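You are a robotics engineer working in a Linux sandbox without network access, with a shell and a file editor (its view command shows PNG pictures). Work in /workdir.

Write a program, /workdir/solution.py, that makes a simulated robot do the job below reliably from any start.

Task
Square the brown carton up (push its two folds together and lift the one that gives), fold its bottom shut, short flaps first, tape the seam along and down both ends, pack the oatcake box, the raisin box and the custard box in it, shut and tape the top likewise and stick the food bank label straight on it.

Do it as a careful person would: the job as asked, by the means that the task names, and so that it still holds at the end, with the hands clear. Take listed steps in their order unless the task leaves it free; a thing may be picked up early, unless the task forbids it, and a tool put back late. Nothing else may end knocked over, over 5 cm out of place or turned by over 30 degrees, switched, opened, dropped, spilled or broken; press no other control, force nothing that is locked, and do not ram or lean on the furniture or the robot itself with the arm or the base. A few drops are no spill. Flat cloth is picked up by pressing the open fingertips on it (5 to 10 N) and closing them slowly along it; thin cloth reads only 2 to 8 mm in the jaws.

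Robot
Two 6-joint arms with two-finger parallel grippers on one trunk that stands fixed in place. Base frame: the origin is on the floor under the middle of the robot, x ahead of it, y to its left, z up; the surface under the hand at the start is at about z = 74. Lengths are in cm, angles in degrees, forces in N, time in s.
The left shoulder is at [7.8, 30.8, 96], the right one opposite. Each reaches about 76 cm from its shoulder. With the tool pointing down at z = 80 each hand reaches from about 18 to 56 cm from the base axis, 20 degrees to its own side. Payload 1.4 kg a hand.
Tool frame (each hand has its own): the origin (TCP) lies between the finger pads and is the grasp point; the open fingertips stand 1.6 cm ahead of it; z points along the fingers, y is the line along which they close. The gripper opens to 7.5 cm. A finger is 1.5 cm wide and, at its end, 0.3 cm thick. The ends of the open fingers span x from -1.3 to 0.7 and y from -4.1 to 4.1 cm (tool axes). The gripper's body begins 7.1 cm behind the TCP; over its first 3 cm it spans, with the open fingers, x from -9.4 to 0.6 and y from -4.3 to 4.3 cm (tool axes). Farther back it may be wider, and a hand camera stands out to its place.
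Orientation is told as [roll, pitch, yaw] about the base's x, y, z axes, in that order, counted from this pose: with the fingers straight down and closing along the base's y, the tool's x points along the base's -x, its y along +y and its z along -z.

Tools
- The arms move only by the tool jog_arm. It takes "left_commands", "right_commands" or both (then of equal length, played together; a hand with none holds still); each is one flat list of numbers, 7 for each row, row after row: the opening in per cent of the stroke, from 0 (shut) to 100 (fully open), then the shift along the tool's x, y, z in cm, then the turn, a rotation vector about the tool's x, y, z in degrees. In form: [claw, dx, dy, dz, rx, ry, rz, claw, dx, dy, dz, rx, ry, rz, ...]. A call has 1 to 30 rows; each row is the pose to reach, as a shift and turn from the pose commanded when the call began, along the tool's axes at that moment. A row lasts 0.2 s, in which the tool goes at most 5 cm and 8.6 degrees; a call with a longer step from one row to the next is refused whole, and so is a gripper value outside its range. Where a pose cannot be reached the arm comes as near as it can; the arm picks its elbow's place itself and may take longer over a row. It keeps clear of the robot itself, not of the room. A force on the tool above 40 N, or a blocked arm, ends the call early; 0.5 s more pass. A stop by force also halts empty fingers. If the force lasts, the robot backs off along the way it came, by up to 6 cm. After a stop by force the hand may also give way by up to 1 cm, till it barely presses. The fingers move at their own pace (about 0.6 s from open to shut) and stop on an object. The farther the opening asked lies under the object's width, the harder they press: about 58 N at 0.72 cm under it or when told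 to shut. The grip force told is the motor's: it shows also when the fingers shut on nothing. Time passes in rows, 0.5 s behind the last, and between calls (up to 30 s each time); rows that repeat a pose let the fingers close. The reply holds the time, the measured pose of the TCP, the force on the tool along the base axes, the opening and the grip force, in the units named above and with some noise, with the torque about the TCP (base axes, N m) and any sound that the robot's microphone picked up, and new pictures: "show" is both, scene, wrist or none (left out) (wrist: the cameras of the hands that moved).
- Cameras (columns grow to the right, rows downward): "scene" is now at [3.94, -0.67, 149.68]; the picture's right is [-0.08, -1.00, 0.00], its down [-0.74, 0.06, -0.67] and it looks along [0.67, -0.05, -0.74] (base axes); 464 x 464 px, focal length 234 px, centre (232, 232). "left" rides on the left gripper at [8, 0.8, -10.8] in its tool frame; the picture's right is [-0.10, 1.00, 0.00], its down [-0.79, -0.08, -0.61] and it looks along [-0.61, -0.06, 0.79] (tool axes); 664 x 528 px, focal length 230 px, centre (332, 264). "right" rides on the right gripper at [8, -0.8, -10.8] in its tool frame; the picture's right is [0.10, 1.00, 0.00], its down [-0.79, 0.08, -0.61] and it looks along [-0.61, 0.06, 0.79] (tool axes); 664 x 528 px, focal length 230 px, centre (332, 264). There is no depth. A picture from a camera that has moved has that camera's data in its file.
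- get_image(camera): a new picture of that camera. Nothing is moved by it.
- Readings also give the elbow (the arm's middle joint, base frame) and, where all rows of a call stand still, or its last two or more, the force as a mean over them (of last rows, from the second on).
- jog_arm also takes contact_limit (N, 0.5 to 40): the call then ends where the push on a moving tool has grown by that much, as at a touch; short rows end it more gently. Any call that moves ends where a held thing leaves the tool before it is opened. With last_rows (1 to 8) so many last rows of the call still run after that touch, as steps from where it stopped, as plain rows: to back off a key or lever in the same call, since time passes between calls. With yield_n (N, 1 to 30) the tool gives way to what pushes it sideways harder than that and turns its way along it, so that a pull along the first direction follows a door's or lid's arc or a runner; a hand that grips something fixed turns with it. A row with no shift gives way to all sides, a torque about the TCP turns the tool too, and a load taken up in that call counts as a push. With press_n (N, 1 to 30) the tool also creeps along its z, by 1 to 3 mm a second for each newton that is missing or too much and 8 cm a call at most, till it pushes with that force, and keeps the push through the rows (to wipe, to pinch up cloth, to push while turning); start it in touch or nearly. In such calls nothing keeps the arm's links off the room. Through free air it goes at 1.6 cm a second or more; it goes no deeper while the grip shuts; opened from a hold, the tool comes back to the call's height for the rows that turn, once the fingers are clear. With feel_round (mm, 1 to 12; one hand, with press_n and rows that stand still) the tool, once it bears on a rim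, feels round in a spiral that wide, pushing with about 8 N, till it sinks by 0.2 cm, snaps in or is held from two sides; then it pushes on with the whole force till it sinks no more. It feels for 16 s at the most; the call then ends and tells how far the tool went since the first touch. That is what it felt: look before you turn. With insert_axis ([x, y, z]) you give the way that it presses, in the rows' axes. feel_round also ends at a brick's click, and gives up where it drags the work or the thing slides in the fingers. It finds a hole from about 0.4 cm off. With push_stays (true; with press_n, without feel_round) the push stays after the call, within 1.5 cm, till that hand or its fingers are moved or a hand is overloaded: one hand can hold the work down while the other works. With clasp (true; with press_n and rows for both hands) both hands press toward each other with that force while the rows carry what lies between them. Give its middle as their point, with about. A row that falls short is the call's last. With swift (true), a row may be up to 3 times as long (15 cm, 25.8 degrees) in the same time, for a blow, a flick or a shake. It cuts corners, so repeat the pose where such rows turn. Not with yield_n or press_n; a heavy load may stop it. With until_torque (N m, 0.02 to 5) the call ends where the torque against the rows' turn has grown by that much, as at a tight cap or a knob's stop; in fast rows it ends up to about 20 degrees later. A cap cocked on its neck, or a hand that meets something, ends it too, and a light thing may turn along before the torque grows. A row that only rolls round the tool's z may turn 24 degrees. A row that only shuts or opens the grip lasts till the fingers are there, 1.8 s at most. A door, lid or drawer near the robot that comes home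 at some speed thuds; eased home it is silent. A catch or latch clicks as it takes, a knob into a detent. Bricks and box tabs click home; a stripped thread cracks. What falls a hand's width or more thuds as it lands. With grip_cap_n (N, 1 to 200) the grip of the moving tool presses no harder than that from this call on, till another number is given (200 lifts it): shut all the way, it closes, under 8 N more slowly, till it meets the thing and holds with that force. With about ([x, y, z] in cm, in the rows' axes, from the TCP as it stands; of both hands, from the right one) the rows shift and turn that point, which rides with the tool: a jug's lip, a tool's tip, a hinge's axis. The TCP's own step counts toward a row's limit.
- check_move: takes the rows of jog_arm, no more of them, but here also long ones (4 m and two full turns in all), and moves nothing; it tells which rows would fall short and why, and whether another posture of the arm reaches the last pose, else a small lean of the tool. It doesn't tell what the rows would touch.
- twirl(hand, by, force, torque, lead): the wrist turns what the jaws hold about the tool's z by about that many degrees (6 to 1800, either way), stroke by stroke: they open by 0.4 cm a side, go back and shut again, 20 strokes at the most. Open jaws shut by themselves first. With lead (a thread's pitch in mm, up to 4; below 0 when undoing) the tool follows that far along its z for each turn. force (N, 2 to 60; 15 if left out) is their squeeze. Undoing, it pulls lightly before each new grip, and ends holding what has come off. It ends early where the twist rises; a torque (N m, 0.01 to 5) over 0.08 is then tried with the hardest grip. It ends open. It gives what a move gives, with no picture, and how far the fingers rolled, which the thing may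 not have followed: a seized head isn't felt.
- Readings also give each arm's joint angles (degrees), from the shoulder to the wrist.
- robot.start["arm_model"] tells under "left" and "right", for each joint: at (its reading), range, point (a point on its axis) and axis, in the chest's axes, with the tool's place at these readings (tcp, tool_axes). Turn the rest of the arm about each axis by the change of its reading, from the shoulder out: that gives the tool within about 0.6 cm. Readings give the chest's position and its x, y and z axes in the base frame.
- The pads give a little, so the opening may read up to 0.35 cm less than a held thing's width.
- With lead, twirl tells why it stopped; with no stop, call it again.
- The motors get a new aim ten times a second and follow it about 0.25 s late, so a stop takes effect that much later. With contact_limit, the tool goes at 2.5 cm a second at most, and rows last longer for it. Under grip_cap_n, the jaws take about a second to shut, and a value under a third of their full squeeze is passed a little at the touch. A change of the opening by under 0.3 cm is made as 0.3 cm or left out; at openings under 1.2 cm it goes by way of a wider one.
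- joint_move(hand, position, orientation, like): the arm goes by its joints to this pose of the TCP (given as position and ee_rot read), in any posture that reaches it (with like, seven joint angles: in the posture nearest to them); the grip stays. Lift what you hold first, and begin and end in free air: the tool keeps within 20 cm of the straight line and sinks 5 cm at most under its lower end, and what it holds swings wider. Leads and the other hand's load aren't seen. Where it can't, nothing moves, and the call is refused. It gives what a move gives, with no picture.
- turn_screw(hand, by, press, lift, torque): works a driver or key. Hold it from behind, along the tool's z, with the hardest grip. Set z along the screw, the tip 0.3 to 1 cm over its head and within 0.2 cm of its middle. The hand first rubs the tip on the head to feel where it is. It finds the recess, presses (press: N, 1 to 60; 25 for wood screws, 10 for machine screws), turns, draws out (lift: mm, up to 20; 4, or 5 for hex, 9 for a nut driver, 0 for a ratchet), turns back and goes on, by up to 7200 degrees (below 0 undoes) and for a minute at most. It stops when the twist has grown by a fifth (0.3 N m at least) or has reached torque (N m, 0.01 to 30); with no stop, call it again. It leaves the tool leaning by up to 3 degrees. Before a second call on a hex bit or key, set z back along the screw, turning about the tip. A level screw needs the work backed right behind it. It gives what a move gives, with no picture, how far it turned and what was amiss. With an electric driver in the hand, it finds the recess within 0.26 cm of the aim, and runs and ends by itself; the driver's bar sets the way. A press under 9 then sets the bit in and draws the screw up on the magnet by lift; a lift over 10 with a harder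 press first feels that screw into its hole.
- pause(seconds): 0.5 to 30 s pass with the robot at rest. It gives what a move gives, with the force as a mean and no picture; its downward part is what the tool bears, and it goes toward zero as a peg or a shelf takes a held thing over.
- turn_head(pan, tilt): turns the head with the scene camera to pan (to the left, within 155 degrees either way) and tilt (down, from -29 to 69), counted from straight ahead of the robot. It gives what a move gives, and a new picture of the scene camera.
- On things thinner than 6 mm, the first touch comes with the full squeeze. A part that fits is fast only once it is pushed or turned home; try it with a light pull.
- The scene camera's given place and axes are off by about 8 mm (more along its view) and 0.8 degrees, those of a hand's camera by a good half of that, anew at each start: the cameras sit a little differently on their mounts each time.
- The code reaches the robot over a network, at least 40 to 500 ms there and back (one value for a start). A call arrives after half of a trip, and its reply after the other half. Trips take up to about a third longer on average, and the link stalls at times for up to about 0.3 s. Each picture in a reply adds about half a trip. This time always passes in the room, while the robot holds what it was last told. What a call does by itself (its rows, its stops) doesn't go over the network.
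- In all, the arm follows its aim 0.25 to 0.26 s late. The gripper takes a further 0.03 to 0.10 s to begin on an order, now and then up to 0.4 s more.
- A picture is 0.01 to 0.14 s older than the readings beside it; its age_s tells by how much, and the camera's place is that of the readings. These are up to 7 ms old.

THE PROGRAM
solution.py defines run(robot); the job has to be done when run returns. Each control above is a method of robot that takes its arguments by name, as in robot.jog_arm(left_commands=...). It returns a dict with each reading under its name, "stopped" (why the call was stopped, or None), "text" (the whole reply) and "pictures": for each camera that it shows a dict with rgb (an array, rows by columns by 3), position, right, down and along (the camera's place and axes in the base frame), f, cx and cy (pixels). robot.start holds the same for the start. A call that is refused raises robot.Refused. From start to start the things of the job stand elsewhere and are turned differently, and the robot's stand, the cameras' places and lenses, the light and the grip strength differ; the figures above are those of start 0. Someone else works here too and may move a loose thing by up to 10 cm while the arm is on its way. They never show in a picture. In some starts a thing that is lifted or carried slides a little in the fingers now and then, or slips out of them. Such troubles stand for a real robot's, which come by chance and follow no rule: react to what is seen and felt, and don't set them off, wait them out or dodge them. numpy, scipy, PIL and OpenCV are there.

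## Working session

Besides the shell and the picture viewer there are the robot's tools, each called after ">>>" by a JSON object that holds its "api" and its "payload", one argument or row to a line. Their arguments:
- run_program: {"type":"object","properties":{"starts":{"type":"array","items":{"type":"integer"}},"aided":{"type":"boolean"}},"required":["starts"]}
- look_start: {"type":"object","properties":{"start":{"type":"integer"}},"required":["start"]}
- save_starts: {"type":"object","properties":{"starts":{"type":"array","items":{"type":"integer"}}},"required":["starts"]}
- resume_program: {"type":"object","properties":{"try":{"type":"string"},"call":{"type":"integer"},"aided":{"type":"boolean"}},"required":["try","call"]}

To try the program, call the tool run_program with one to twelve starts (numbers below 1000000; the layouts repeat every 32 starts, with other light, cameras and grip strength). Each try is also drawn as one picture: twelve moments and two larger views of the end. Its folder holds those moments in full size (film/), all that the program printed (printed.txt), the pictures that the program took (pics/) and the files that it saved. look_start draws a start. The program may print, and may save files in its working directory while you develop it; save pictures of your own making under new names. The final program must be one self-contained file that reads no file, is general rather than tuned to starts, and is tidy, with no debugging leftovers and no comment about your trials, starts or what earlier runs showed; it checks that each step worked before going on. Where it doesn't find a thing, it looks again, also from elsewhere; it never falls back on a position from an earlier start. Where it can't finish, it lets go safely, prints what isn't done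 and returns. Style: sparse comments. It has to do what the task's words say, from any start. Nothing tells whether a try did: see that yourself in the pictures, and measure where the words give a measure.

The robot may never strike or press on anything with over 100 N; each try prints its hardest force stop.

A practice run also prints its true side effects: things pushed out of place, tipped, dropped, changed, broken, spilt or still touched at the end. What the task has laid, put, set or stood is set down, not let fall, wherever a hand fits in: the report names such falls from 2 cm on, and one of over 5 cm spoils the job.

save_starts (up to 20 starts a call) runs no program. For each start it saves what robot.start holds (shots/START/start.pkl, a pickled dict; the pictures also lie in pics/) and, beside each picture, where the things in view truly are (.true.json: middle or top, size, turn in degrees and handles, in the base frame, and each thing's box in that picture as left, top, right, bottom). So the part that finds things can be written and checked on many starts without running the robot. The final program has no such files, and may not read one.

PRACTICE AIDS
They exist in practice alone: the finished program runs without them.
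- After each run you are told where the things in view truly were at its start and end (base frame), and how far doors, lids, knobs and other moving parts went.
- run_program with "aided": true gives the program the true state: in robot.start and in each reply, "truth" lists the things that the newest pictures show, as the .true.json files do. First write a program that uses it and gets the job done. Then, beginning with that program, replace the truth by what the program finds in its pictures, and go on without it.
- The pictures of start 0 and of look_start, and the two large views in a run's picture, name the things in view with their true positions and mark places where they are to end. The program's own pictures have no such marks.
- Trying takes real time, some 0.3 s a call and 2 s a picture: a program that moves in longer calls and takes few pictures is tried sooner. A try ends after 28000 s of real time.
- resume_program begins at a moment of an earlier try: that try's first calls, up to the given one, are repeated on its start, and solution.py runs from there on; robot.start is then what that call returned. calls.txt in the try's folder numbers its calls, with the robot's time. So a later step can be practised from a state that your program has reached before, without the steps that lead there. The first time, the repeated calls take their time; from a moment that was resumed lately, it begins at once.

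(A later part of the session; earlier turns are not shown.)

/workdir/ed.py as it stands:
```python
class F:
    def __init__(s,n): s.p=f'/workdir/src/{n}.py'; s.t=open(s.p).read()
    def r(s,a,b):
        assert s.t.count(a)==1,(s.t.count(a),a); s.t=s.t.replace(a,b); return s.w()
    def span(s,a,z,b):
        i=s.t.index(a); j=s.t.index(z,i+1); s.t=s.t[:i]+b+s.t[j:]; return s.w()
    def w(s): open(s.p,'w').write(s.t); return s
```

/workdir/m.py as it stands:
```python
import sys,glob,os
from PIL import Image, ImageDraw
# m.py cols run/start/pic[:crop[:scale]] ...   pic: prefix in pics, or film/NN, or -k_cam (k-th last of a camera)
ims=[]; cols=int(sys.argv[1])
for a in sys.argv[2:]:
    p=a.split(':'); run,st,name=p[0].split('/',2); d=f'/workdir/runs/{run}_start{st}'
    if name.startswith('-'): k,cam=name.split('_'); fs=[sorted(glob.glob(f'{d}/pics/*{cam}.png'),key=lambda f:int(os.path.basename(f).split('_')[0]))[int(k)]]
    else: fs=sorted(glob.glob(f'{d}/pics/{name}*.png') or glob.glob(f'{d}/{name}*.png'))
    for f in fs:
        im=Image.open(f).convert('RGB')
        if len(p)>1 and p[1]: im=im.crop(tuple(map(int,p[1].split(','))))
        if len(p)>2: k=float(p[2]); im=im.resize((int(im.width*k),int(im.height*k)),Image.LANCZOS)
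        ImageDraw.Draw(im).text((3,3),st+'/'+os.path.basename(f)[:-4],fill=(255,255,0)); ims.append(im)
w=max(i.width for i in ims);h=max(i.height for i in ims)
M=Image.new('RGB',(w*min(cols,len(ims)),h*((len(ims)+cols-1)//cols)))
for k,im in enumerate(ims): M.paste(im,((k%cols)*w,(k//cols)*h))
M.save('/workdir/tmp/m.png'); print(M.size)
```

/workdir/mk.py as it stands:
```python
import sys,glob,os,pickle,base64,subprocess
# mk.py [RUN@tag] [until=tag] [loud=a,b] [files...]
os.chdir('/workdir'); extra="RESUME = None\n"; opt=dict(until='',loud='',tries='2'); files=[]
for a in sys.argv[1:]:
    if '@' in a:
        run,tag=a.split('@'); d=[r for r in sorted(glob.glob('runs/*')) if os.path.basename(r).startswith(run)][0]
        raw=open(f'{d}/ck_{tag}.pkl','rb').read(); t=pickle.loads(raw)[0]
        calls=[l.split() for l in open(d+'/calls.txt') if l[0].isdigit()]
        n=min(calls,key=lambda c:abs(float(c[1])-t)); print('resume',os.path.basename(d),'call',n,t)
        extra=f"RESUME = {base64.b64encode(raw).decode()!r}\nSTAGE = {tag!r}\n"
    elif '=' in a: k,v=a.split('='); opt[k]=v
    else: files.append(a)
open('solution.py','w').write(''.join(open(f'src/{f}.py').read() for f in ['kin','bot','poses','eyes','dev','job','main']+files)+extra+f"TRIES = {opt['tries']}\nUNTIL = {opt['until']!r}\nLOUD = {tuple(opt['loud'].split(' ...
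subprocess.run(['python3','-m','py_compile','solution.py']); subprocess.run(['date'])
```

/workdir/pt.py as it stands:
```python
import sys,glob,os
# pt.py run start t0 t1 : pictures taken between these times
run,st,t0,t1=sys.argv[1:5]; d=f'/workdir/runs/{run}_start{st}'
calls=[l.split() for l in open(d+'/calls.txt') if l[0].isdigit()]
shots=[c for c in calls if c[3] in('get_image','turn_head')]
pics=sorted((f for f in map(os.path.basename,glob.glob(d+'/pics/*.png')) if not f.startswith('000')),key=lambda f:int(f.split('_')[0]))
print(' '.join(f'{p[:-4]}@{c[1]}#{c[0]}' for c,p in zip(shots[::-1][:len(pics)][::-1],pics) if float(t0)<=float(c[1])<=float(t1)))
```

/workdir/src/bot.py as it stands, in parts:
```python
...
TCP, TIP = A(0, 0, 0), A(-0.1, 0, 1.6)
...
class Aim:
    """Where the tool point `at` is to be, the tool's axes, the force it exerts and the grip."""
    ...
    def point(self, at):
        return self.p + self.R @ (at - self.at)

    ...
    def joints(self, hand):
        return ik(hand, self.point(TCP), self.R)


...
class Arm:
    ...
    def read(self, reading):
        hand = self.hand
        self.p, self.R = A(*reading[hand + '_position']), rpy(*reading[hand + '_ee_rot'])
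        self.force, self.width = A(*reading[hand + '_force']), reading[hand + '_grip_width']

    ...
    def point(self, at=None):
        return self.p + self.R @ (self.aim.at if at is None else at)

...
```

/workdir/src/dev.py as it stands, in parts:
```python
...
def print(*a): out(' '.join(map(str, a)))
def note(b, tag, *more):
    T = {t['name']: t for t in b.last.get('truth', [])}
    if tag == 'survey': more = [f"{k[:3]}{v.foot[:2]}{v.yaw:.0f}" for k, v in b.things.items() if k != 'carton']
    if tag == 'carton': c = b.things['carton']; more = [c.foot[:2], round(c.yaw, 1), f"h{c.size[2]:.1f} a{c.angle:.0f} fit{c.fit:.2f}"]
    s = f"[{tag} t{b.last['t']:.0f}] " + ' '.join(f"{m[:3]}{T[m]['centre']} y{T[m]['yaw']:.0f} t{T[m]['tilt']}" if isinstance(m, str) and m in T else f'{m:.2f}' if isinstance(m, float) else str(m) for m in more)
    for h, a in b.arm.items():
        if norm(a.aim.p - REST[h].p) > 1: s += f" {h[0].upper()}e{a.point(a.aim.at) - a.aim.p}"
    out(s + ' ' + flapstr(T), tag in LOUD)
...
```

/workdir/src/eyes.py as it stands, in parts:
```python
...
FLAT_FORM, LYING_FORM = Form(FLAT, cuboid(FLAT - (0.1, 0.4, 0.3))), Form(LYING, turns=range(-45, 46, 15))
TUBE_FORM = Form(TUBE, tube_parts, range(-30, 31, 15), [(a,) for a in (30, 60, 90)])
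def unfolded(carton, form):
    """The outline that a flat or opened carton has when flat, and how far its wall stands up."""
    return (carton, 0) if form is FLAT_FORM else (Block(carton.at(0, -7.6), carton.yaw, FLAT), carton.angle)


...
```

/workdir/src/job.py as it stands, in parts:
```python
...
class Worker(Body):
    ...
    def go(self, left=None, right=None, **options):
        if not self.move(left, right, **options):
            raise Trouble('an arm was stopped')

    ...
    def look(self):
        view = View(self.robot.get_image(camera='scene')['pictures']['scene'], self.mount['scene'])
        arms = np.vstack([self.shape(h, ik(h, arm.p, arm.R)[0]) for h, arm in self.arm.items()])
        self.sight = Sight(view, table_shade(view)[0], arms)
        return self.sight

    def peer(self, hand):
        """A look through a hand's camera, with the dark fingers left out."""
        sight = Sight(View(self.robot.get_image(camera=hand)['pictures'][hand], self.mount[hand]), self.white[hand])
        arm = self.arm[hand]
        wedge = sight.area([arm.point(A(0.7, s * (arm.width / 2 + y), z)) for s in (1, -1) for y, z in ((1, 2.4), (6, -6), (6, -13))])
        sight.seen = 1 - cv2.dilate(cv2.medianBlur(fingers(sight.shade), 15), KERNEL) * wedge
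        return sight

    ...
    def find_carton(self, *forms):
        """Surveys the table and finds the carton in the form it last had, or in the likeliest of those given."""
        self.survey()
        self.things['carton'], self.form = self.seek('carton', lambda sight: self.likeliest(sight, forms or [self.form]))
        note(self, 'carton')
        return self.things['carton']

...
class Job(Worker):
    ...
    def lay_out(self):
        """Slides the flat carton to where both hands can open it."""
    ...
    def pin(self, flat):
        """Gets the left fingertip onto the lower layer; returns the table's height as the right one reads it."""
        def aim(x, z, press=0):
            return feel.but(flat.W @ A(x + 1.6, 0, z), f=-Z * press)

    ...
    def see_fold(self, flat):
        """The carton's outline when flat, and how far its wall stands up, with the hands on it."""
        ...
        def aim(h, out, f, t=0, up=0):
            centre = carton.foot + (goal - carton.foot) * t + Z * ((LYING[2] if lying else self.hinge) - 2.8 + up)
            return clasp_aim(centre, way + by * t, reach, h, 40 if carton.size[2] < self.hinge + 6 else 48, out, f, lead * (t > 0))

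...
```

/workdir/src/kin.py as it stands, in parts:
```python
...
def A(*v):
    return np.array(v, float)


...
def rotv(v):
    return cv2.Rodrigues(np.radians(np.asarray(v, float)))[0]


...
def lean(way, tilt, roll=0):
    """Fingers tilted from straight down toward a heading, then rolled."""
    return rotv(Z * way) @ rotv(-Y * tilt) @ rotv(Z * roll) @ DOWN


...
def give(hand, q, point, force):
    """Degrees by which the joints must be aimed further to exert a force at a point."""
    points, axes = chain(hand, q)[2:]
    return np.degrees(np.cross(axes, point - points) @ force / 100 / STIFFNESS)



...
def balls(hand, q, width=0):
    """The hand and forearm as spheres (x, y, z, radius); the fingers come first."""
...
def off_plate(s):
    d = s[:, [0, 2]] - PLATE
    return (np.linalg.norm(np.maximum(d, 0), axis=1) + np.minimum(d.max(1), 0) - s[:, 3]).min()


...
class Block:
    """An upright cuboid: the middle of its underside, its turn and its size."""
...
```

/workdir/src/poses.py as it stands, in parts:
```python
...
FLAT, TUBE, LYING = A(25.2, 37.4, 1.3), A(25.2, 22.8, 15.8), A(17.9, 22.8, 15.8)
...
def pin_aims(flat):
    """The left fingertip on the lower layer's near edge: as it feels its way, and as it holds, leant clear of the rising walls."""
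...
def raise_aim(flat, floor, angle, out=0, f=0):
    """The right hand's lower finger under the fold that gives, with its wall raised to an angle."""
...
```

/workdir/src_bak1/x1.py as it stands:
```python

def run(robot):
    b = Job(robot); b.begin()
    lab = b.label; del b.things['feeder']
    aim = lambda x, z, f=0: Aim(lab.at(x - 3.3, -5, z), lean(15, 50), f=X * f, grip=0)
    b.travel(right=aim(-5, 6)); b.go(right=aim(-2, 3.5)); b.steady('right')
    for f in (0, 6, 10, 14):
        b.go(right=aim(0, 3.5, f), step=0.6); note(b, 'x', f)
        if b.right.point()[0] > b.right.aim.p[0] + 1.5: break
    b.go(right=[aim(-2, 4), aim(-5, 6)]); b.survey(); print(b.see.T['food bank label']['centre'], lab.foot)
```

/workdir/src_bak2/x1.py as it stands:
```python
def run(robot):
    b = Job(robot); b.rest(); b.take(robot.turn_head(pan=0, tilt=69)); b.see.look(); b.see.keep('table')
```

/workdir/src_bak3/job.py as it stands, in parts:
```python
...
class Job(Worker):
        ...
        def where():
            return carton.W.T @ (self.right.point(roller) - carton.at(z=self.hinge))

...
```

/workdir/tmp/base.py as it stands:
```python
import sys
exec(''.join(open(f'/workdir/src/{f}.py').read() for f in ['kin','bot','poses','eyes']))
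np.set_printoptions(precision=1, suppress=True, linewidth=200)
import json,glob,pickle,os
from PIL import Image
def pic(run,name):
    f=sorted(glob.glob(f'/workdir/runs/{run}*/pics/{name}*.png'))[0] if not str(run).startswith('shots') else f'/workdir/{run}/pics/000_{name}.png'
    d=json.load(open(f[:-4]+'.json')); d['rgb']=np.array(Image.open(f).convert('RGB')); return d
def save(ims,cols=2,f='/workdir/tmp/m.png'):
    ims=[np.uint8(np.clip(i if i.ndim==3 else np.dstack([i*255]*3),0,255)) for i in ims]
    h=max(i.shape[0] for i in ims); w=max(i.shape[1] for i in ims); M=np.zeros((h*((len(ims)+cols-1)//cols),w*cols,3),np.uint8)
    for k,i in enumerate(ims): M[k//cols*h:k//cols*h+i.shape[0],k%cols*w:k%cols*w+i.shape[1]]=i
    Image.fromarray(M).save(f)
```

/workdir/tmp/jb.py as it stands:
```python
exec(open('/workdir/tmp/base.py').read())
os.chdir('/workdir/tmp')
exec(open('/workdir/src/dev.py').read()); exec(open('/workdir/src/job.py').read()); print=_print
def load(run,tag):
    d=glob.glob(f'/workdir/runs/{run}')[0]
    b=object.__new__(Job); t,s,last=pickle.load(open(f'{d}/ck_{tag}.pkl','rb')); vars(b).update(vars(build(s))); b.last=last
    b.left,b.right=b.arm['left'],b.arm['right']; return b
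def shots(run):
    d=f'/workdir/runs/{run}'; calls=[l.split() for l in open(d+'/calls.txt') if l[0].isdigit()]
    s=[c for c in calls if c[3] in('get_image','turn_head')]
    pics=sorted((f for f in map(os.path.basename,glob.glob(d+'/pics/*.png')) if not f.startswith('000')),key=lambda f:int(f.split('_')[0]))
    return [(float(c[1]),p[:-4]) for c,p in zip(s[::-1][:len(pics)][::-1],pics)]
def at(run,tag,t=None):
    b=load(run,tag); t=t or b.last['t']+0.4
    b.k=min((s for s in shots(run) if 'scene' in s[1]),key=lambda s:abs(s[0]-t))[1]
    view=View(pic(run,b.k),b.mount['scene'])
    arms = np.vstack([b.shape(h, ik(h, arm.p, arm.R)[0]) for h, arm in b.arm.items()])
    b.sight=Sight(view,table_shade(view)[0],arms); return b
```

```bash
cd /workdir && grep -E "crease|flaps" runs/115_start5/full.txt | cut -c1-150 | tail -16
```

```text
[crease t261] 90 0.34 4.70 0.10 [0.8] bro[32.2, -1.4, 86.6] y-90 t90 Le[0.  0.1 -0.4] Re[0.7 0.1 0.3] bbf=77 btf=2 ftf=2 lbf=94 lw=91 rbf=93
[flaps t277] 0 53 
[crease t291] 12 -0.00 5.50 0 [0.] bro[31.7, -1.3, 86.6] y-91 t90 Le[0. -0.1 0.2] Re[-0. -0.5 -0.7] btf=3 fbf=13 lbf=94 lw=91 rbf=93
[crease t292] 18 0.49 5.50 -0.00 [0.3] bro[32.2, -1.3, 86.6] y-91 t90 Le[-0. -0.3 0.2] Re[0.4 -0.5 -0.8] btf=6 fbf=14 lbf=94 lw=91 rbf=93
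[crease t293] 18 0.30 6.40 0.80 [0.3] bro[32.2, -1.3, 86.6] y-91 t90 Le[0. -0.3 -0.2] Re[0.4 -0.5 -0.8] btf=6 fbf=16 lbf=94 lw=91 rbf=93
[crease t294] 24 0.37 6.90 1.60 [-0.2] bro[32.2, -1.3, 86.6] y-91 t90 Le[0. -0.4 0.1] Re[0.4 -0.5 -0.8] btf=6 fbf=20 lbf=94 lw=91 rbf=93
[crease t294] 30 0.34 7.60 2.40 [-0.3] bro[32.2, -1.3, 86.6] y-91 t90 Le[-0. -0.3 0. ] Re[0.4 -0.5 -0.8] btf=6 fbf=26 lbf=94 lw=91 rbf=93
[crease t295] 36 0.33 8.20 3.10 [-0.5] bro[32.2, -1.3, 86.6] y-91 t90 Le[-0.1 -0.3 0. ] Re[0.3 -0.5 -0.8] btf=6 fbf=32 lbf=94 lw=91 rbf=93
[crease t296] 43 0.14 8.80 3.70 [-0.8] bro[32.1, -1.3, 86.6] y-91 t90 Le[0. -0.4 -0.1] Re[0.3 -0.5 -0.8] btf=6 fbf=42 lbf=94 lw=91 rbf=93
[crease t297] 50 -0.05 9.00 4.20 [-1.] bro[32.1, -1.3, 86.6] y-91 t90 Le[0. -0.4 -0.2] Re[0.2 -0.6 -0.9] btf=6 fbf=52 lbf=94 lw=91 rbf=93
[crease t298] 58 -0.32 8.90 4.60 [-1.2] bro[31.9, -1.3, 86.6] y-91 t90 Le[-0.1 -0.4 -0.5] Re[-0. -0.5 -0.8] btf=4 fbf=66 ftf=2 lbf=94 lw=91 rbf=93
[crease t298] 66 -0.22 8.40 4.50 [-1.5] bro[31.8, -1.3, 86.6] y-91 t90 Le[-0.3 -0.5 -0.4] Re[-0. -0.5 -0.8] btf=4 fbf=74 ftf=2 lbf=94 lw=91 rbf=93
[crease t299] 74 -0.35 8.00 4.50 [-1.7] bro[31.4, -1.3, 86.6] y-91 t90 Le[0. -0.4 -0.2] Re[-0.4 -0.5 -0.7] fbf=82 ftf=6 lbf=94 lw=91 rbf=93
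[crease t300] 82 -0.32 7.30 3.70 [-1.6] bro[31.3, -1.3, 86.6] y-91 t90 Le[-0. -0.4 -0.3] Re[-0.5 -0.5 -0.7] ftf=7 lbf=94 lw=91 rbf=93
[crease t301] 90 0.44 6.80 2.70 [-1.5] bro[31.3, -1.3, 86.6] y-91 t90 Le[0.1 -0.5 0.4] Re[-0.4 -0.5 -0.7] ftf=7 lbf=94 lw=91 rbf=93
[flaps t317] 45 53 
```

```bash
cd /workdir && python3 - <<'EOF'
from ed import F
F('job').r("10 if long else 7","12 if long else 7")
EOF
python3 mk.py 108_start17@room until=short1 loud=pin,carton,under,lay,short,clasp tries=2
```

```text
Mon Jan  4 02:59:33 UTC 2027
resume 108_start17 call ['63', '106.0', 's', 'jog_arm'] 106.0
```

>>> {"api": "resume_program", "payload": {
  "try": "108_start17",
  "call": 63,
  "aided": true
}}

```text
start 17: the program ran to its end; ended at 212 s after 40 calls; force stops 0; side effects: none; picture: runs/116_start17/film.png
truly, at the start (base frame, cm): brown carton middle [32.6, -13.0, 74.2], turned -89.0 degrees; oatcake box middle [25.5, 7.2, 76.0], turned -102.0 degrees; brown carton inside top [28.1, -13.1, 81.8], turned -89.0 degrees; raisin box middle [37.7, 6.2, 75.8], turned -94.0 degrees; custard box middle [53.7, 10.7, 76.1], turned 171.0 degrees; food bank label middle [54.4, -7.9, 81.5], turned -88.0 degrees; brown carton left wall middle [32.5, -9.5, 74.8], turned to 2.0 degrees (shut 90.0, open 0.0); brown carton left bottom flap middle [24.0, -9.6, 74.8], turned to 0.0 degrees (shut 90.0, open 0.0); brown carton front bottom flap middle [23.7, -13.1, 74.2], turned to 0.0 degrees (shut 90.0, open 0.0); brown carton back wall middle [32.8, -28.0, 75.1], turned to 178.0 degrees (shut 90.0, open 0.0); brown carton back bottom flap middle [24.0, -28.1, 75.1], turned to 0.0 degrees (shut 90.0, open 0.0); brown carton left top flap middle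 [41.0, -9.3, 74.8], turned to 0.0 degrees (shut 90.0, open 0.0); brown carton front top flap middle [41.5, -12.8, 74.2], turned to 0.0 degrees (shut 90.0, open 0.0); brown carton back top flap middle [41.7, -27.8, 75.1], turned to 0.0 degrees (shut 90.0, open 0.0); label feeder middle [57.0, -7.8, 77.7], turned -88.0 degrees
truly, at the end (base frame, cm): oatcake box middle [31.5, 31.7, 76.0], turned 3.0 degrees; brown carton inside top [37.2, 0.1, 84.0], turned -91.0 degrees; raisin box middle [43.1, 39.0, 75.8], turned -87.0 degrees; custard box middle [31.2, 39.9, 76.1], turned -177.0 degrees; food bank label middle [59.8, -7.7, 81.5], turned -89.0 degrees; brown carton left bottom flap middle [35.7, 3.8, 76.2], turned to -1.1 degrees (shut 90.0, open 0.0); brown carton front bottom flap middle [35.5, 0.3, 75.4], turned to 1.6 degrees (shut 90.0, open 0.0); brown carton left wall middle [43.8, 3.6, 78.8], turned to 2.0 degrees (shut 90.0, open 0.0); brown carton back bottom flap middle [34.9, -14.7, 76.0], turned to -0.8 degrees (shut 90.0, open 0.0); brown carton back wall middle [43.3, -14.9, 78.8], turned to 178.0 degrees (shut 90.0, open 0.0); brown carton back top flap middle [51.7, -15.1, 81.7], turned to -0.5 degrees (shut 90.0, open 0.0); brown carton left top flap middle [51.8, 3.4, 81.6], turned to -1.0 degrees (shut 90.0, open 0.0); brown carton front top flap middle [52.3, -0.1, 81.1], turned to 1.3 degrees (shut 90.0, open 0.0); label feeder middle [62.4, -7.6, 77.7], turned -89.0 degrees
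truly, parts that move: brown carton left wall turns from 90 (shut) to 0 (open) degrees: 2 at the start, 2 to 2 on the way, 2 at the end; brown carton left bottom flap turns from 90 (shut) to 0 (open) degrees: 0 at the start, -1.3 to 0.5 on the way, -1.1 at the end; brown carton front bottom flap turns from 90 (shut) to 0 (open) degrees: 0 at the start, 0 to 1.8 on the way, 1.6 at the end; brown carton back wall turns from 90 (shut) to 0 (open) degrees: 178 at the start, 178 to 178 on the way, 178 at the end; brown carton back bottom flap turns from 90 (shut) to 0 (open) degrees: 0 at the start, -0.8 to 0 on the way, -0.8 at the end; brown carton left top flap turns from 90 (shut) to 0 (open) degrees: 0 at the start, -1 to 0 on the way, -1 at the end; brown carton front top flap turns from 90 (shut) to 0 (open) degrees: 0 at the start, 0 to 1.3 on the way, 1.3 at the end; brown carton back top flap turns from 90 (shut) to 0 (open) degrees: 0 at the start, -0.5 to 0 on the way, -0.5 at the end
[carton t106] [32.6 -20.5] 1.50 h1.3 a2 fit0.99 
[lay t106] [40. -12. 74.] 5 1.05 -3.94 
[carton t131] [39.7 -12.8] 4.10 h1.3 a4 fit0.99 
[lay t131] [40. -12. 74.] 5 1.05 0.96 
[pin t152] 0.69 0.28 Le[-0. -0.4 -0.2] Re[-0.5 0.2 1. ] lw=2
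[carton t154] [40.6 -13.4] 2.60 h1.3 a3 fit0.98 Le[-0.2 -0.3 -0.3] Re[-0.5 0.2 1. ] lw=2
[under t157] -1.35 Le[-0.2 -0.3 -0.3] Re[-0. -0.6 -0.1] lw=2
[carton t161] [46.9 1.1] -2.30 h15.8 a15 fit0.94 Le[-0.2 -0.5 -0.6] Re[-0.4 1.8 0.5] lw=2
square_up: the fold did not come up
[carton t176] [43.6 0.6] -1.50 h15.8 a28 fit0.93 
[pin t193] 0.54 0.24 Le[-0.3 -0.1 -0.2] Re[0.1 0.1 1.1] lw=2
[carton t194] [44.8 -0.4] -5.60 h15.8 a30 fit0.92 Le[-0.5 -0.1 -0.3] Re[0.1 0.1 1.1] lw=2
[under t198] 0 Le[-0.5 -0.1 -0.3] Re[-0.3 0.1 -0.2] lw=2
[carton t203] [44.8 0.3] -5.60 h15.8 a28 fit0.92 Le[-0.5 -0.1 -0.3] Re[0.2 1.7 0.8] lw=2
square_up: the fold did not come up
TROUBLE square the fold did not come up 209.3
END square 209.3
```

```bash
cd /workdir && cat src/x1.py; ls runs | tail -8; cut -c1-200 runs/109_*/full.txt | tail -22; cut -c1-200 runs/116_start17/full.txt | head -16
```

```text
def square_up(self):
    flat, angle = unfolded(self.find_carton(FLAT_FORM, TUBE_FORM), self.form)
    self.lay_out()
    flat = self.things['carton']
    floor = self.pin(flat)
    flat, angle = self.see_fold()
    self.peer('left'); self.peer('right')
    self.go(right=[raise_aim(flat, floor + 0.25, max(angle - 20, 0), out) for out in (2, -2.4)], step=0.6)
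    touch = (self.right.aim.p - self.right.point()) @ flat.W @ Y - 2 if angle < 5 else 0
    self.peer('left'); self.peer('right'); self.look()
    note(self, 'under', touch, floor, 'brown carton', self.left.force, self.right.force)
    for a in (0, 3, 6, 10, 14, 20, 30, 45):
        self.go(right=raise_aim(flat, floor, a, touch * (1 - a / 90), 6), step=1.2)
        self.peer("right")
        note(self, 'raised', a, 'brown carton', self.left.force, self.right.force)
    raise SystemExit
Job.square_up = square_up
109_start17
110_start21
111_start5
112_start5
113_start5
114_start5
115_start5
116_start17
[survey t106] gun[33.6 -59.6]11 fee[61.4 -7.7]2 cus[31.1 40.1]4 oat[31.4 32.1]3 rai[43.3 39.5]-89 
[carton t106] [32.6 -20.5] 1.50 h1.3 a2 fit0.99 
[lay t106] [40. -10. 74.] 5 1.05 -3.93 
[unmoved t119] carton [0.1 0. ] 0.00 0.99 Le[-0.2 0.1 0.1] Re[-0.1 0.1 0. ] lw=2
[survey t130] gun[33.6 -59.7]12 fee[61.4 -7.7]1 cus[31.1 40.1]4 oat[31.4 32.1]3 rai[43.3 39.4]-88 
[carton t130] [40.1 -10.5] 4.50 h1.3 a4 fit0.99 
[lay t130] [40. -10. 74.] 5 1.05 1.05 
[unmoved t142] carton [0.1 -0.7] 1.90 0.97 Le[-0.2 0.4 0.5] Re[-0.6 0.2 -0.1] lw=2
[pin t151] 0.72 0.25 Le[-0.2 -0.2 -0.3] Re[-0. -0. 1.] lw=2
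[pinned t152] [3.  0.2 -18. ] Le[-0.3 -0.2 -0.4] Re[-0. -0. 1.] lw=2
[carton t152] [40.9 -10.7] 2.20 h1.3 a2 fit0.97 Le[-0.3 -0.2 -0.4] Re[-0. -0. 1.] lw=2
[under t156] -1.03 0.39 bro[41.0, -3.1, 74.2] y-90 t0 [-2.3 -1.8 16.3] [1.6 -7.6 1.6] Le[-0.3 -0.2 -0.4] Re[0. -1. -0.1] lw=2
[raised t158] 0 bro[41.0, -3.1, 74.2] y-90 t0 [-2.3 -2.1 17.3] [-1.5 -1.5 0.6] Le[-0.3 -0.2 -0.4] Re[-0.1 0.3 0.2] lw=2
[raised t159] 3 bro[41.0, -3.1, 74.2] y-90 t0 [-2.8 -2.1 16.3] [0.7 -5.2 -1.3] Le[-0.3 -0.2 -0.4] Re[-0.1 0.4 -0.1] lw=4
[raised t161] 10 bro[41.1, -2.9, 75.0] y-89 t3 [-2.2 -2.8 16.1] [4.3 -6.2 -9. ] Le[-0.1 -0.2 -0.3] Re[0.3 0.1 -1. ] bbf=2 lw=4
[raised t162] 20 bro[40.4, -2.3, 79.5] y-87 t23 [-3. -1.3 15.6] [3.7 -7.1 -8.6] Le[-0.1 -0.1 -0. ] Re[1. -0.5 -1.4] bbf=2 lw=4
[raised t164] 30 bro[42.3, -0.6, 74.2] y-93 t0 [-2.6 -1.6 17.6] [1.1 -1.5 -1.8] Le[-0.2 -0.4 -0.6] Re[-1.3 2.1 0.7] lw=2
[survey t106] gun[33.6 -59.7]12 fee[61.4 -7.7]2 cus[31.2 40.2]3 oat[31.5 32.1]3 rai[43.3 39.5]-90 
[carton t106] [32.6 -20.5] 1.50 h1.3 a2 fit0.99 
[lay t106] [40. -12. 74.] 5 1.05 -3.94 
[unmoved t119] carton [0.1 0. ] 0.00 0.99 Le[0.1 0. 0.2] Re[-0.1 0.1 -0. ] lw=2
[survey t131] gun[33.6 -59.7]12 fee[61.4 -7.7]1 cus[31.1 40.2]3 oat[31.5 32.1]3 rai[43.3 39.5]-89 
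[carton t131] [39.7 -12.8] 4.10 h1.3 a4 fit0.99 
[lay t131] [40. -12. 74.] 5 1.05 0.96 
[unmoved t143] carton [0. -0.8] 2.30 0.96 Le[-0.1 0.  0.3] Re[0. -0.2 0. ] lw=2
[pin t152] 0.69 0.28 Le[-0. -0.4 -0.2] Re[-0.5 0.2 1. ] lw=2
[pinned t154] [3.  0.2 -18. ] Le[-0.2 -0.3 -0.3] Re[-0.5 0.2 1. ] lw=2
[carton t154] [40.6 -13.4] 2.60 h1.3 a3 fit0.98 Le[-0.2 -0.3 -0.3] Re[-0.5 0.2 1. ] lw=2
[under t157] -1.35 Le[-0.2 -0.3 -0.3] Re[-0. -0.6 -0.1] lw=2
[raised t161] Le[-0.2 -0.5 -0.6] Re[-0.4 1.8 0.5] lw=2
[carton t161] [46.9 1.1] -2.30 h15.8 a15 fit0.94 Le[-0.2 -0.5 -0.6] Re[-0.4 1.8 0.5] lw=2
square_up: the fold did not come up
[survey t176] gun[33.5 -59.7]12 fee[61.2 -7.8]2 cus[31.1 40.1]3 oat[31.4 32.1]3 rai[43.3 39.4]-89 
```

```bash
cd /workdir && python3 pt.py 109 17 150 165; python3 pt.py 110 21 100 165; cut -c1-200 runs/110_*/full.txt | tail -14; python3 - <<'EOF'
exec(open('/workdir/tmp/base.py').read())
for f in (Block((39.7,-12.8,74),4.1,FLAT),Block((40.1,-10.5,74),4.5,FLAT)):
    feel,hold=pin_aims(f); print(f.W.T@hold.R[:,2]*100, f.W.T@hold.R[:,0]*100, f.W.T@feel.R[:,2]*100, hold.joints('left'))
EOF
```

```text
101_scene@152.6#80 102_left@153.0#81 103_right@153.2#82 105_left@156.3#84 106_right@156.6#85 107_scene@156.8#86 110_left@159.2#89 111_right@159.5#90 112_scene@159.7#91 115_left@162.1#94 116_right@162.3#95 117_scene@162.6#96
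078_scene@103.1#60 085_scene@114.0#66 086_left@114.5#67 087_right@114.9#68 089_left@118.2#70 090_right@118.6#71 091_scene@119.0#72 093_right@120.9#74 095_right@122.2#76 097_right@123.6#78 099_right@125.0#80 102_right@126.4#82 104_right@128.0#84 106_right@129.7#86 108_right@131.7#88
[lay t97] [48. -14. 74.] 0 1.40 1.21 
[unmoved t103] carton [-0.1 -0.1] 0.00 0.99 Le[-0.2 -0.3 0.4] Re[-0.1 0.1 -0.1] lw=2
[pin t112] 0.60 0.22 Le[-0.4 0.1 -0.3] Re[0.2 0. 1. ] lw=2
[pinned t114] [3.  -0.1 -20. ] Le[-0.6 0.2 -0.4] Re[0.2 0. 1. ] lw=2
[carton t114] [48.6 -14.3] -3.00 h1.3 a-3 fit0.98 Le[-0.6 0.2 -0.4] Re[0.2 0. 1. ] lw=2
[under t118] -0.85 0.44 brown carton [-1.7 -2.9 18.1] [-0.6 -6.2 2.2] Le[-0.6 0.2 -0.4] Re[0. -1.2 -0.1] lw=2
[raised t121] 0 brown carton [-3.2 -3. 19.8] [-3.1 2.2 1.2] Le[-0.6 0.2 -0.4] Re[-0.5 1.1 0.4] lw=6
[raised t122] 3 brown carton [-2.3 -2.1 18.5] [1.9 -5. -5.2] Le[-0.6 0.2 -0.4] Re[-0.7 1.3 0. ] lw=7
[raised t123] 6 brown carton [-2.5 -2.4 19.7] [2.8 -4.8 -3.6] Le[-0.6 0.2 -0.4] Re[-0.8 1.3 -0.1] lw=10
[raised t125] 10 brown carton [-2.7 -1.1 19.2] [0.6 -3. -2.6] Le[-0.6 0.2 -0.4] Re[-0.9 1.3 0. ] lw=14
[raised t126] 14 brown carton [-2.6 -3.4 18.8] [1. -3.9 -3.4] Le[-0.6 0.2 -0.4] Re[-1.  1.2 -0.1] lw=16
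[raised t128] 20 brown carton [-3.1 -2.5 19.5] [1. -3.2 -3.1] Le[-0.6 0.2 -0.4] Re[-1.  1.1 -0.2] lw=22 rbf=2
[raised t130] 30 bro[49.3, -6.5, 74.2] y-94 t0 [-2.1 -1.8 18.8] [1.8 -3.3 -2.4] Le[-0.6 0.2 -0.4] Re[-1.  1.5 -0.1] lw=32 rbf=2
[raised t131] 45 bro[49.3, -6.5, 74.2] y-94 t0 [-1.6 -3. 18.2] [-1.4 -2.7 -2.8] Le[-0.6 0.2 -0.4] Re[-1.  1.6 0. ] lw=47 rbf=4
[ 49.8  34.2 -79.7] [-18.1  94.   29. ] [ 32.1  34.2 -88.3] (array([ 73.3,  74.8,  48.9,  72.1, 124.1,  -1.9]), np.float64(6.008296119872611))
[ 49.8  34.2 -79.7] [-18.1  94.   29. ] [ 35.2  34.2 -87.1] (array([ 72.1,  68.7,  61.5,  65. , 124.3,  -2.9]), np.float64(12.02798828909551))
```

```bash
cd /workdir && python3 m.py 3 109/17/105:180,120,520,400:1.4 109/17/110:180,120,520,400:1.4 109/17/115:180,120,520,400:1.4 109/17/111:100,60,560,400:1 109/17/116:100,60,560,400:1 110/21/089:180,120,520,400:1.4
```

```text
(1425, 784)
```

View /workdir/tmp/m.png

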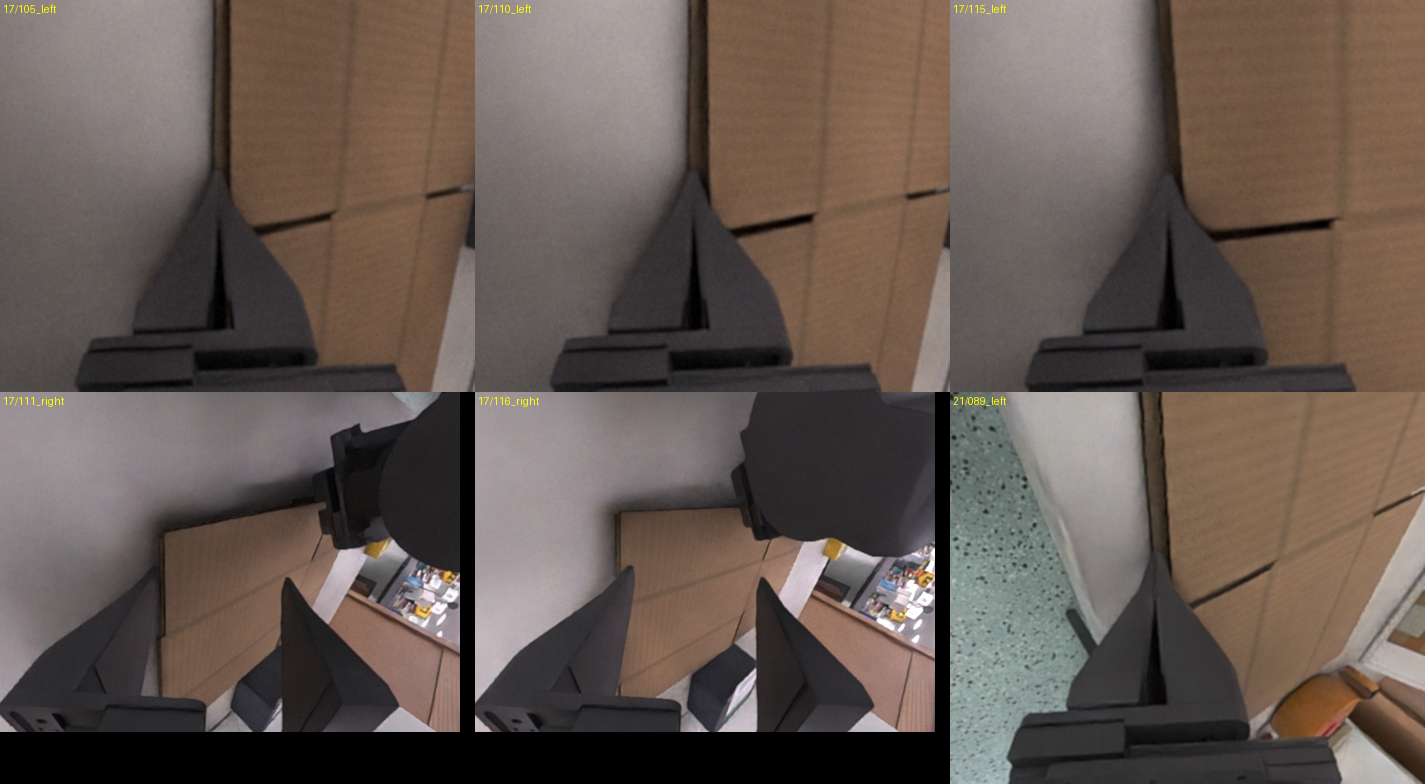

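```bash
cd /workdir && cat > src/x1.py <<'EOF'

def fine(b):
    T = {t['name']: t for t in b.last.get('truth', [])}
    return ' '.join(''.join(w[0] for w in n.split()[2:]) + f"={t['now']}@{t['centre']}" for n, t in sorted(T.items()) if n[13:] in ('left wall', 'left bottom flap', 'front bottom flap', 'back bottom flap'))
def square_up(self):
    flat, angle = unfolded(self.find_carton(FLAT_FORM, TUBE_FORM), self.form)
    self.lay_out()
    flat = self.things['carton']
    floor = self.pin(flat)
    flat, angle = self.see_fold(flat)
    self.go(right=[raise_aim(flat, floor + 0.25, max(angle - 20, 0), out) for out in (2, -2.4)], step=0.6)
    touch = (self.right.aim.p - self.right.point()) @ flat.W @ Y - 2 if angle < 5 else 0
    self.peer('left'); self.peer('right'); self.look()
    note(self, 'under', touch, floor, self.left.point(), self.right.point(), fine(self))
    for a in (0, 3, 6, 10, 14, 20):
        self.go(right=raise_aim(flat, floor, a, touch * (1 - a / 90), 6 if a < 5 else 4.5), step=1.2)
        self.peer('left'); self.peer("right"); self.look()
        note(self, 'raised', a, self.left.force, self.right.force, fine(self))
    raise SystemExit
Job.square_up = square_up
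EOF
python3 mk.py 108_start17@room until=short1 loud=pin,carton,under,lay,raised tries=1 x1
```

```text
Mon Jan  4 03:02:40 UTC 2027
resume 108_start17 call ['63', '106.0', 's', 'jog_arm'] 106.0
```

>>> {"api": "resume_program", "payload": {
  "try": "108_start17",
  "call": 63,
  "aided": true
}}

```text
start 17: the program ran to its end; ended at 167 s after 45 calls; force stops 0; side effects: wj carton right bottom is still touched; wj carton front bottom is still touched; wj carton back bottom is still touched; picture: runs/117_start17/film.png
truly, at the start (base frame, cm): brown carton middle [32.6, -13.0, 74.2], turned -89.0 degrees; oatcake box middle [25.5, 7.2, 76.0], turned -102.0 degrees; brown carton inside top [28.1, -13.1, 81.8], turned -89.0 degrees; raisin box middle [37.7, 6.2, 75.8], turned -94.0 degrees; custard box middle [53.7, 10.7, 76.1], turned 171.0 degrees; food bank label middle [54.4, -7.9, 81.5], turned -88.0 degrees; brown carton left wall middle [32.5, -9.5, 74.8], turned to 2.0 degrees (shut 90.0, open 0.0); brown carton left bottom flap middle [24.0, -9.6, 74.8], turned to 0.0 degrees (shut 90.0, open 0.0); brown carton front bottom flap middle [23.7, -13.1, 74.2], turned to 0.0 degrees (shut 90.0, open 0.0); brown carton back wall middle [32.8, -28.0, 75.1], turned to 178.0 degrees (shut 90.0, open 0.0); brown carton back bottom flap middle [24.0, -28.1, 75.1], turned to 0.0 degrees (shut 90.0, open 0.0); brown carton left top flap middle [41.0, -9.3, 74.8], turned to 0.0 degrees (shut 90.0, open 0.0); brown carton front top flap middle [41.5, -12.8, 74.2], turned to 0.0 degrees (shut 90.0, open 0.0); brown carton back top flap middle [41.7, -27.8, 75.1], turned to 0.0 degrees (shut 90.0, open 0.0); label feeder middle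 [57.0, -7.8, 77.7], turned -88.0 degrees
truly, at the end (base frame, cm): brown carton middle [41.2, -3.9, 76.6], turned -86.0 degrees; oatcake box middle [31.5, 31.7, 76.0], turned 3.0 degrees; brown carton inside top [35.5, -4.0, 83.5], turned -86.0 degrees; raisin box middle [43.1, 39.0, 75.8], turned -87.0 degrees; custard box middle [31.2, 39.9, 76.1], turned -177.0 degrees; food bank label middle [59.8, -7.7, 81.5], turned -89.0 degrees; brown carton front bottom flap middle [32.4, -4.5, 75.1], turned to -1.0 degrees (shut 90.0, open 0.0); brown carton left bottom flap middle [32.4, -0.9, 76.3], turned to 0.3 degrees (shut 90.0, open 0.0); brown carton right bottom flap middle [33.8, -22.9, 76.5], turned to -1.7 degrees (shut 90.0, open 0.0); brown carton back bottom flap middle [33.1, -19.3, 77.5], turned to 2.4 degrees (shut 90.0, open 0.0); brown carton right wall middle [42.2, -22.3, 77.9], turned to 6.4 degrees (shut 90.0, open 0.0); brown carton back wall middle [41.8, -18.7, 79.0], turned to 173.6 degrees (shut 90.0, open 0.0); brown carton left wall middle [40.8, -0.3, 77.7], turned to 6.4 degrees (shut 90.0, open 0.0); brown carton back top flap middle [50.5, -18.1, 80.5], turned to 0.0 degrees (shut 90.0, open 0.0); brown carton left top flap middle [49.1, 0.3, 79.1], turned to 0.0 degrees (shut 90.0, open 0.0); brown carton front top flap middle [49.9, -3.3, 78.0], turned to 0.0 degrees (shut 90.0, open 0.0)
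truly, parts that move: brown carton left wall turns from 90 (shut) to 0 (open) degrees: 2 at the start, 2 to 6.6 on the way, 6.4 at the end; brown carton left bottom flap turns from 90 (shut) to 0 (open) degrees: 0 at the start, 0 to 0.3 on the way, 0.3 at the end; brown carton front bottom flap turns from 90 (shut) to 0 (open) degrees: 0 at the start, -1 to 0.1 on the way, -1 at the end; brown carton back wall turns from 90 (shut) to 0 (open) degrees: 178 at the start, 173.4 to 178 on the way, 173.6 at the end; brown carton back bottom flap turns from 90 (shut) to 0 (open) degrees: 0 at the start, 0 to 2.4 on the way, 2.4 at the end; brown carton left top flap turns from 90 (shut) to 0 (open) degrees: 0 at the start, 0 to 0 on the way, 0 at the end; brown carton front top flap turns from 90 (shut) to 0 (open) degrees: 0 at the start, 0 to 0 on the way, 0 at the end; brown carton back top flap turns from 90 (shut) to 0 (open) degrees: 0 at the start, 0 to 0 on the way, 0 at the end
[carton t106] [32.6 -20.5] 1.50 h1.3 a2 fit0.99 
[lay t106] [40. -12. 74.] 5 1.05 -3.95 
[carton t130] [40.3 -12. ] 5.20 h1.3 a5 fit0.99 
[lay t130] [40. -12. 74.] 5 1.05 1.05 
[pin t151] 0.57 0.24 Le[-0.2 -0.2 -0.3] Re[-0.1 -0.  1. ] lw=2
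[carton t152] [41.2 -12.4] 2.20 h1.3 a2 fit0.98 Le[-0.3 -0.3 -0.4] Re[-0.1 -0.  1. ] lw=2
[under t156] -1.09 0.42 [27.8 -6. 74.6] [32.7 -30.  74.6] bbf=0.0@[32.3, -19.7, 75.1] lw=2.0@[40.9, -1.0, 74.8] Le[-0.3 -0.3 -0.4] Re[-0.1 -0.9 -0.1] lw=2
[raised t158] 0 [-2.6 1.3 16.6] [-1.1 -1.7 -0.1] bbf=0.0@[32.3, -19.7, 75.2] fbf=-0.0@[32.0, -4.7, 74.2] lbf=0.3@[32.4, -1.2, 74.8] lw=2.3@[40.9, -1.0, 74.9] Le[-0.3 -0.3 -0.4] Re[-0.2 0.4 0.2] lw=2
[raised t159] 3 [-3.2 1. 17.9] [1. -4.3 -2.6] bbf=0.0@[32.3, -19.6, 75.6] fbf=-0.0@[32.0, -4.7, 74.2] lbf=0.3@[32.4, -1.2, 75.1] lw=4.0@[40.9, -1.0, 75.1] Le[-0.3 -0.3 -0.4] Re[-0.2 0.4 -0. ] lw=4
[raised t161] 6 [-3.6 1.7 18.2] [2.2 -5.5 -3.6] bbf=0.0@[32.3, -19.6, 75.9] fbf=-0.0@[32.0, -4.7, 74.2] lbf=0.3@[32.4, -1.1, 75.2] lw=5.2@[40.9, -1.0, 75.2] Le[-0.3 -0.3 -0.4] Re[-0.2 0.2 -0.4] lw=5
[raised t162] 10 [-1.4 -0.6 16.5] [5.8 -6.7 -8.6] bbf=1.0@[32.4, -19.6, 76.3] fbf=-0.3@[32.1, -4.7, 74.2] lbf=0.3@[32.4, -1.1, 75.5] lw=6.5@[40.9, -0.9, 75.6] Le[-0.3 -0.3 -0.3] Re[-0.1 0.1 -0.9] lw=6
[raised t164] 14 [-4.2 2.2 16.5] [5.3 -5.2 -8.4] bbf=2.0@[32.7, -19.5, 76.7] fbf=-1.0@[32.2, -4.6, 74.6] lbf=0.3@[32.4, -1.0, 75.8] lw=6.6@[40.9, -0.7, 76.4] Le[-0.1 -0.2 -0.3] Re[0.4 -0.1 -1.2] bbf=2 lw=7
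[raised t166] 20 [-2.6 1.3 18.6] [5.7 -6.1 -9. ] bbf=2.4@[33.1, -19.3, 77.5] fbf=-1.0@[32.4, -4.5, 75.1] lbf=0.3@[32.4, -0.9, 76.3] lw=6.4@[40.8, -0.3, 77.7] Le[0.1 -0.2 -0.1] Re[1.1 -0.5 -1.5] bbf=2 lw=6 rbf=-2
```

```bash
cd /workdir && cat tmp/lays.py; cat > tmp/t5.py <<'EOF'
exec(open('/workdir/tmp/base.py').read())
S=np.linspace(0,8.7,20); w=np.interp(S,[0,2.2,4.2,6.6,8.7],[0.9,1.6,3.7,5.9,7]); t=np.interp(S,[0,6.6,8.7],[0.3,2.5,2.5])
P=np.array([[x,y*tt,1.6-s] for s,ww,tt in zip(S,w,t) for x in np.linspace(0.6,-ww,8) for y in (1,-1)])
PAL=np.array([[x,y,z] for x in (0.6,-9.4) for y in (4.3,-4.3) for z in (-7.1,-10)])
def clear(R,y0):
    q=P@R.T; tip=q[:16]; off=A(-11.7-tip[:,0].max(),y0-(R@TIP)[1],0.3-tip[:,2].min())
    def c(q,r=0):
        z=np.clip(q[:,2]-0.3,0,15); yc=np.where(z<9.6,18.7-np.sqrt(225-z*z),99)
        return (np.max([-12.6-q[:,0],(q[:,1]-yc)*0.6,q[:,2]-16],0)-r).min()
    return c(q+off),c(PAL@R.T+off),c(A(8.5,0,-11.6)[None]@R.T+off,1.9),(PAL@R.T+off)[:,2].min()
def hold(flat,side,pitch,roll,y0=6.5):
    R=rotv(-Y*pitch)@rotv(-X*side)@lean(0,0,roll)
    aim=Aim(flat.at(-11.9,y0),flat.W@R,f=flat.W@A(3,0,14-pitch),grip=0); q,m=aim.joints('left')
    return clear(R,y0),m,min(off_plate(balls('left',q+give('left',q,aim.p,aim.f))),off_plate(balls('left',q)))
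if __name__=='__main__':
  for side in (-20,-8,4,16,28):
    print(side,' | '.join(f"r{roll} p{p} {A(*clear(rotv(-Y*p)@rotv(-X*side)@lean(0,0,roll),6.5))}" for roll,p in ((-90,34),(-105,34),(-115,34),(-105,30),(-115,30))))
  for x,y,yaw in product((40,43),(-22,-17,-12),(-10,0,10)):
    f=Block((x,y,74),yaw,FLAT); r=[]
    for side,pitch,roll in product(range(-24,33,4),(28,30,32,34),range(-125,-89,5)):
        c,m,pl=hold(f,side,pitch,roll)
        if m>3 and pl>0.8: r.append((round(min(c[0],c[1]+0.5,c[2]+0.3),2),side,pitch,roll))
    print(x,y,yaw,[tuple(map(float,k)) for k in sorted(r)[::-1][:3]])
EOF
python3 tmp/t5.py
```

```text
exec(open('/workdir/tmp/jb.py').read())
def layout(k):
    b=load('101_start31','begin'); T={}
    for f in glob.glob(f'/workdir/shots/{k}/pics/*.true.json'): T.update({t['name']:t for t in json.load(open(f))['things']})
    v=View(pic(f'shots/{k}','scene')); s=Sight(v,table_shade(v)[0])
    b.edge,b.side=EDGES[k]
    b.things={n:Block((*T[n]['centre'][:2],74),wrap(T[n]['yaw'],180),BOXES[n]) for n in BOXES}
    l=T['food bank label']; b.label=Block((*l['centre'][:2],74),l['yaw']+90,LABEL); b.things['feeder']=Block(b.label.at(1.4), b.label.yaw, (14.2, 12, 7.6))
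    c=T.get('brown carton',{'centre':(47,-14),'yaw':-90}); yaw=wrap(c['yaw']+90,180); b.things['carton']=Block(Block((*c['centre'][:2],74),yaw,FLAT).at(0,-7.6),yaw,FLAT)
    b.T=T; return b
EDGES={0: (32.4, 44.7), 1: (32.6, 39.2), 2: (19.6, 50.0), 3: (27.85, 54.7), 4: (45.6, 39.95), 5: (28.1, 55.0), 6: (29.6, 60.45), 7: (31.6, 56.2), 8: (23.1, 60.2), 9: (45.6, 53.7), 10: (23.35, 55.2), 11: (28.85, 50.7), 12: (45.6, 45.2), 13: (23.1, 45.0), 14: (24.1, 37.7), 15: (33.1, 53.7), 16: (33.35, 37.7), 17: (19.6, 45.0), 18: (19.6, 50.0), 19: (45.6, 55.95), 20: (45.6, 37.7), 21: (32.6, 60.2), 22: (23.1, 50.0), 23: (45.6, 37.7), 24: (22.35, 54.95), 25: (19.6, 59.7), 26: (32.6, 45.0), 27: (28.4, 59.7), 28: (23.35, 37.7), 29: (23.1, 60.0), 30: (32.6, 48.7), 31: (32.6, 40.0)}
EDGES.update({1:(32.6,40),3:(28.2,55),4:(28.2,45),6:(28.2,60),7:(32.6,55),9:(23.1,45),10:(23.1,55),11:(28.2,50),12:(23.1,45),14:(23.1,45),15:(32.6,55),16:(32.6,50),19:(23.1,55),20:(23.1,60),23:(23.1,45),24:(23.1,55),28:(23.1,50),30:(32.6,50)})
-20 r-90 p34 [-0.4 -1.3  6.2  2.4] | r-105 p34 [-0.2  0.3  4.2  1.7] | r-115 p34 [0.1 0.3 3.  1.3] | r-105 p30 [-0.3 -0.3  3.2  2.2] | r-115 p30 [ 0.  -0.2  2.   2. ]
-8 r-90 p34 [-0.1 -0.1  5.5  4.2] | r-105 p34 [0.2 0.6 3.7 3.2] | r-115 p34 [0.4 0.8 2.5 2.7] | r-105 p30 [ 0.1 -0.   2.8  3.9] | r-115 p30 [0.3 0.2 1.6 3.4]
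4 r-90 p34 [0.1 0.6 4.5 5.3] | r-105 p34 [0.5 0.8 2.8 4.5] | r-115 p34 [0.7 1.  1.7 3.8] | r-105 p30 [0.4 0.1 2.  5.2] | r-115 p30 [0.6 0.4 0.9 4.6]
16 r-90 p34 [0.4 1.5 5.2 5. ] | r-105 p34 [0.8 0.7 1.7 4.8] | r-115 p34 [0.9 1.  0.6 4.6] | r-105 p30 [0.7 0.1 1.  5.4] | r-115 p30 [ 0.8  0.4 -0.1  5.3]
28 r-90 p34 [0.8 1.5 7.1 4.4] | r-105 p34 [1.1 1.9 6.5 4.1] | r-115 p34 [1.2 1.5 5.9 4. ] | r-105 p30 [0.9 1.1 6.4 4.6] | r-115 p30 [1.1 1.5 5.8 4.5]
40 -22 -10 [(0.9, 32.0, 30.0, -95.0), (0.88, 32.0, 28.0, -100.0), (0.75, 28.0, 30.0, -95.0)]
40 -22 0 [(-0.26, 0.0, 28.0, -90.0)]
40 -22 10 []
40 -17 -10 [(0.88, 32.0, 28.0, -100.0), (0.75, 28.0, 28.0, -100.0), (0.72, 32.0, 30.0, -90.0)]
40 -17 0 [(-0.32, -8.0, 28.0, -95.0), (-0.34, -4.0, 28.0, -90.0), (-0.41, -12.0, 28.0, -95.0)]
40 -17 10 [(-0.2, -4.0, 28.0, -95.0), (-0.23, -4.0, 30.0, -90.0), (-0.26, 0.0, 28.0, -90.0)]
40 -12 -10 [(0.72, 32.0, 30.0, -90.0), (0.72, 32.0, 28.0, -95.0), (0.68, 28.0, 28.0, -95.0)]
40 -12 0 [(-0.32, -8.0, 28.0, -95.0), (-0.34, -4.0, 28.0, -90.0), (-0.37, -24.0, 28.0, -105.0)]
40 -12 10 [(-0.1, -8.0, 28.0, -100.0), (-0.18, -16.0, 28.0, -105.0), (-0.2, -4.0, 28.0, -95.0)]
43 -22 -10 [(1.25, 32.0, 30.0, -125.0), (1.25, 32.0, 28.0, -125.0), (1.24, 32.0, 32.0, -115.0)]
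43 -22 0 [(1.24, 32.0, 28.0, -120.0), (1.22, 32.0, 28.0, -115.0), (1.13, 28.0, 28.0, -115.0)]
43 -22 10 [(0.88, 32.0, 28.0, -100.0), (0.81, 24.0, 28.0, -105.0), (0.75, 28.0, 28.0, -100.0)]
43 -17 -10 [(1.25, 32.0, 30.0, -125.0), (1.25, 32.0, 28.0, -125.0), (1.24, 32.0, 30.0, -115.0)]
43 -17 0 [(1.24, 32.0, 28.0, -120.0), (1.22, 32.0, 28.0, -115.0), (1.13, 28.0, 28.0, -115.0)]
43 -17 10 [(0.75, 28.0, 28.0, -100.0), (0.72, 32.0, 28.0, -95.0), (0.69, 24.0, 28.0, -100.0)]
43 -12 -10 [(1.25, 32.0, 28.0, -125.0), (1.24, 32.0, 30.0, -115.0), (1.24, 32.0, 30.0, -120.0)]
43 -12 0 [(1.22, 32.0, 28.0, -115.0), (1.13, 28.0, 28.0, -115.0), (1.08, 32.0, 30.0, -105.0)]
43 -12 10 [(0.69, 24.0, 28.0, -100.0), (0.68, 28.0, 28.0, -95.0), (0.63, 20.0, 28.0, -100.0)]
```

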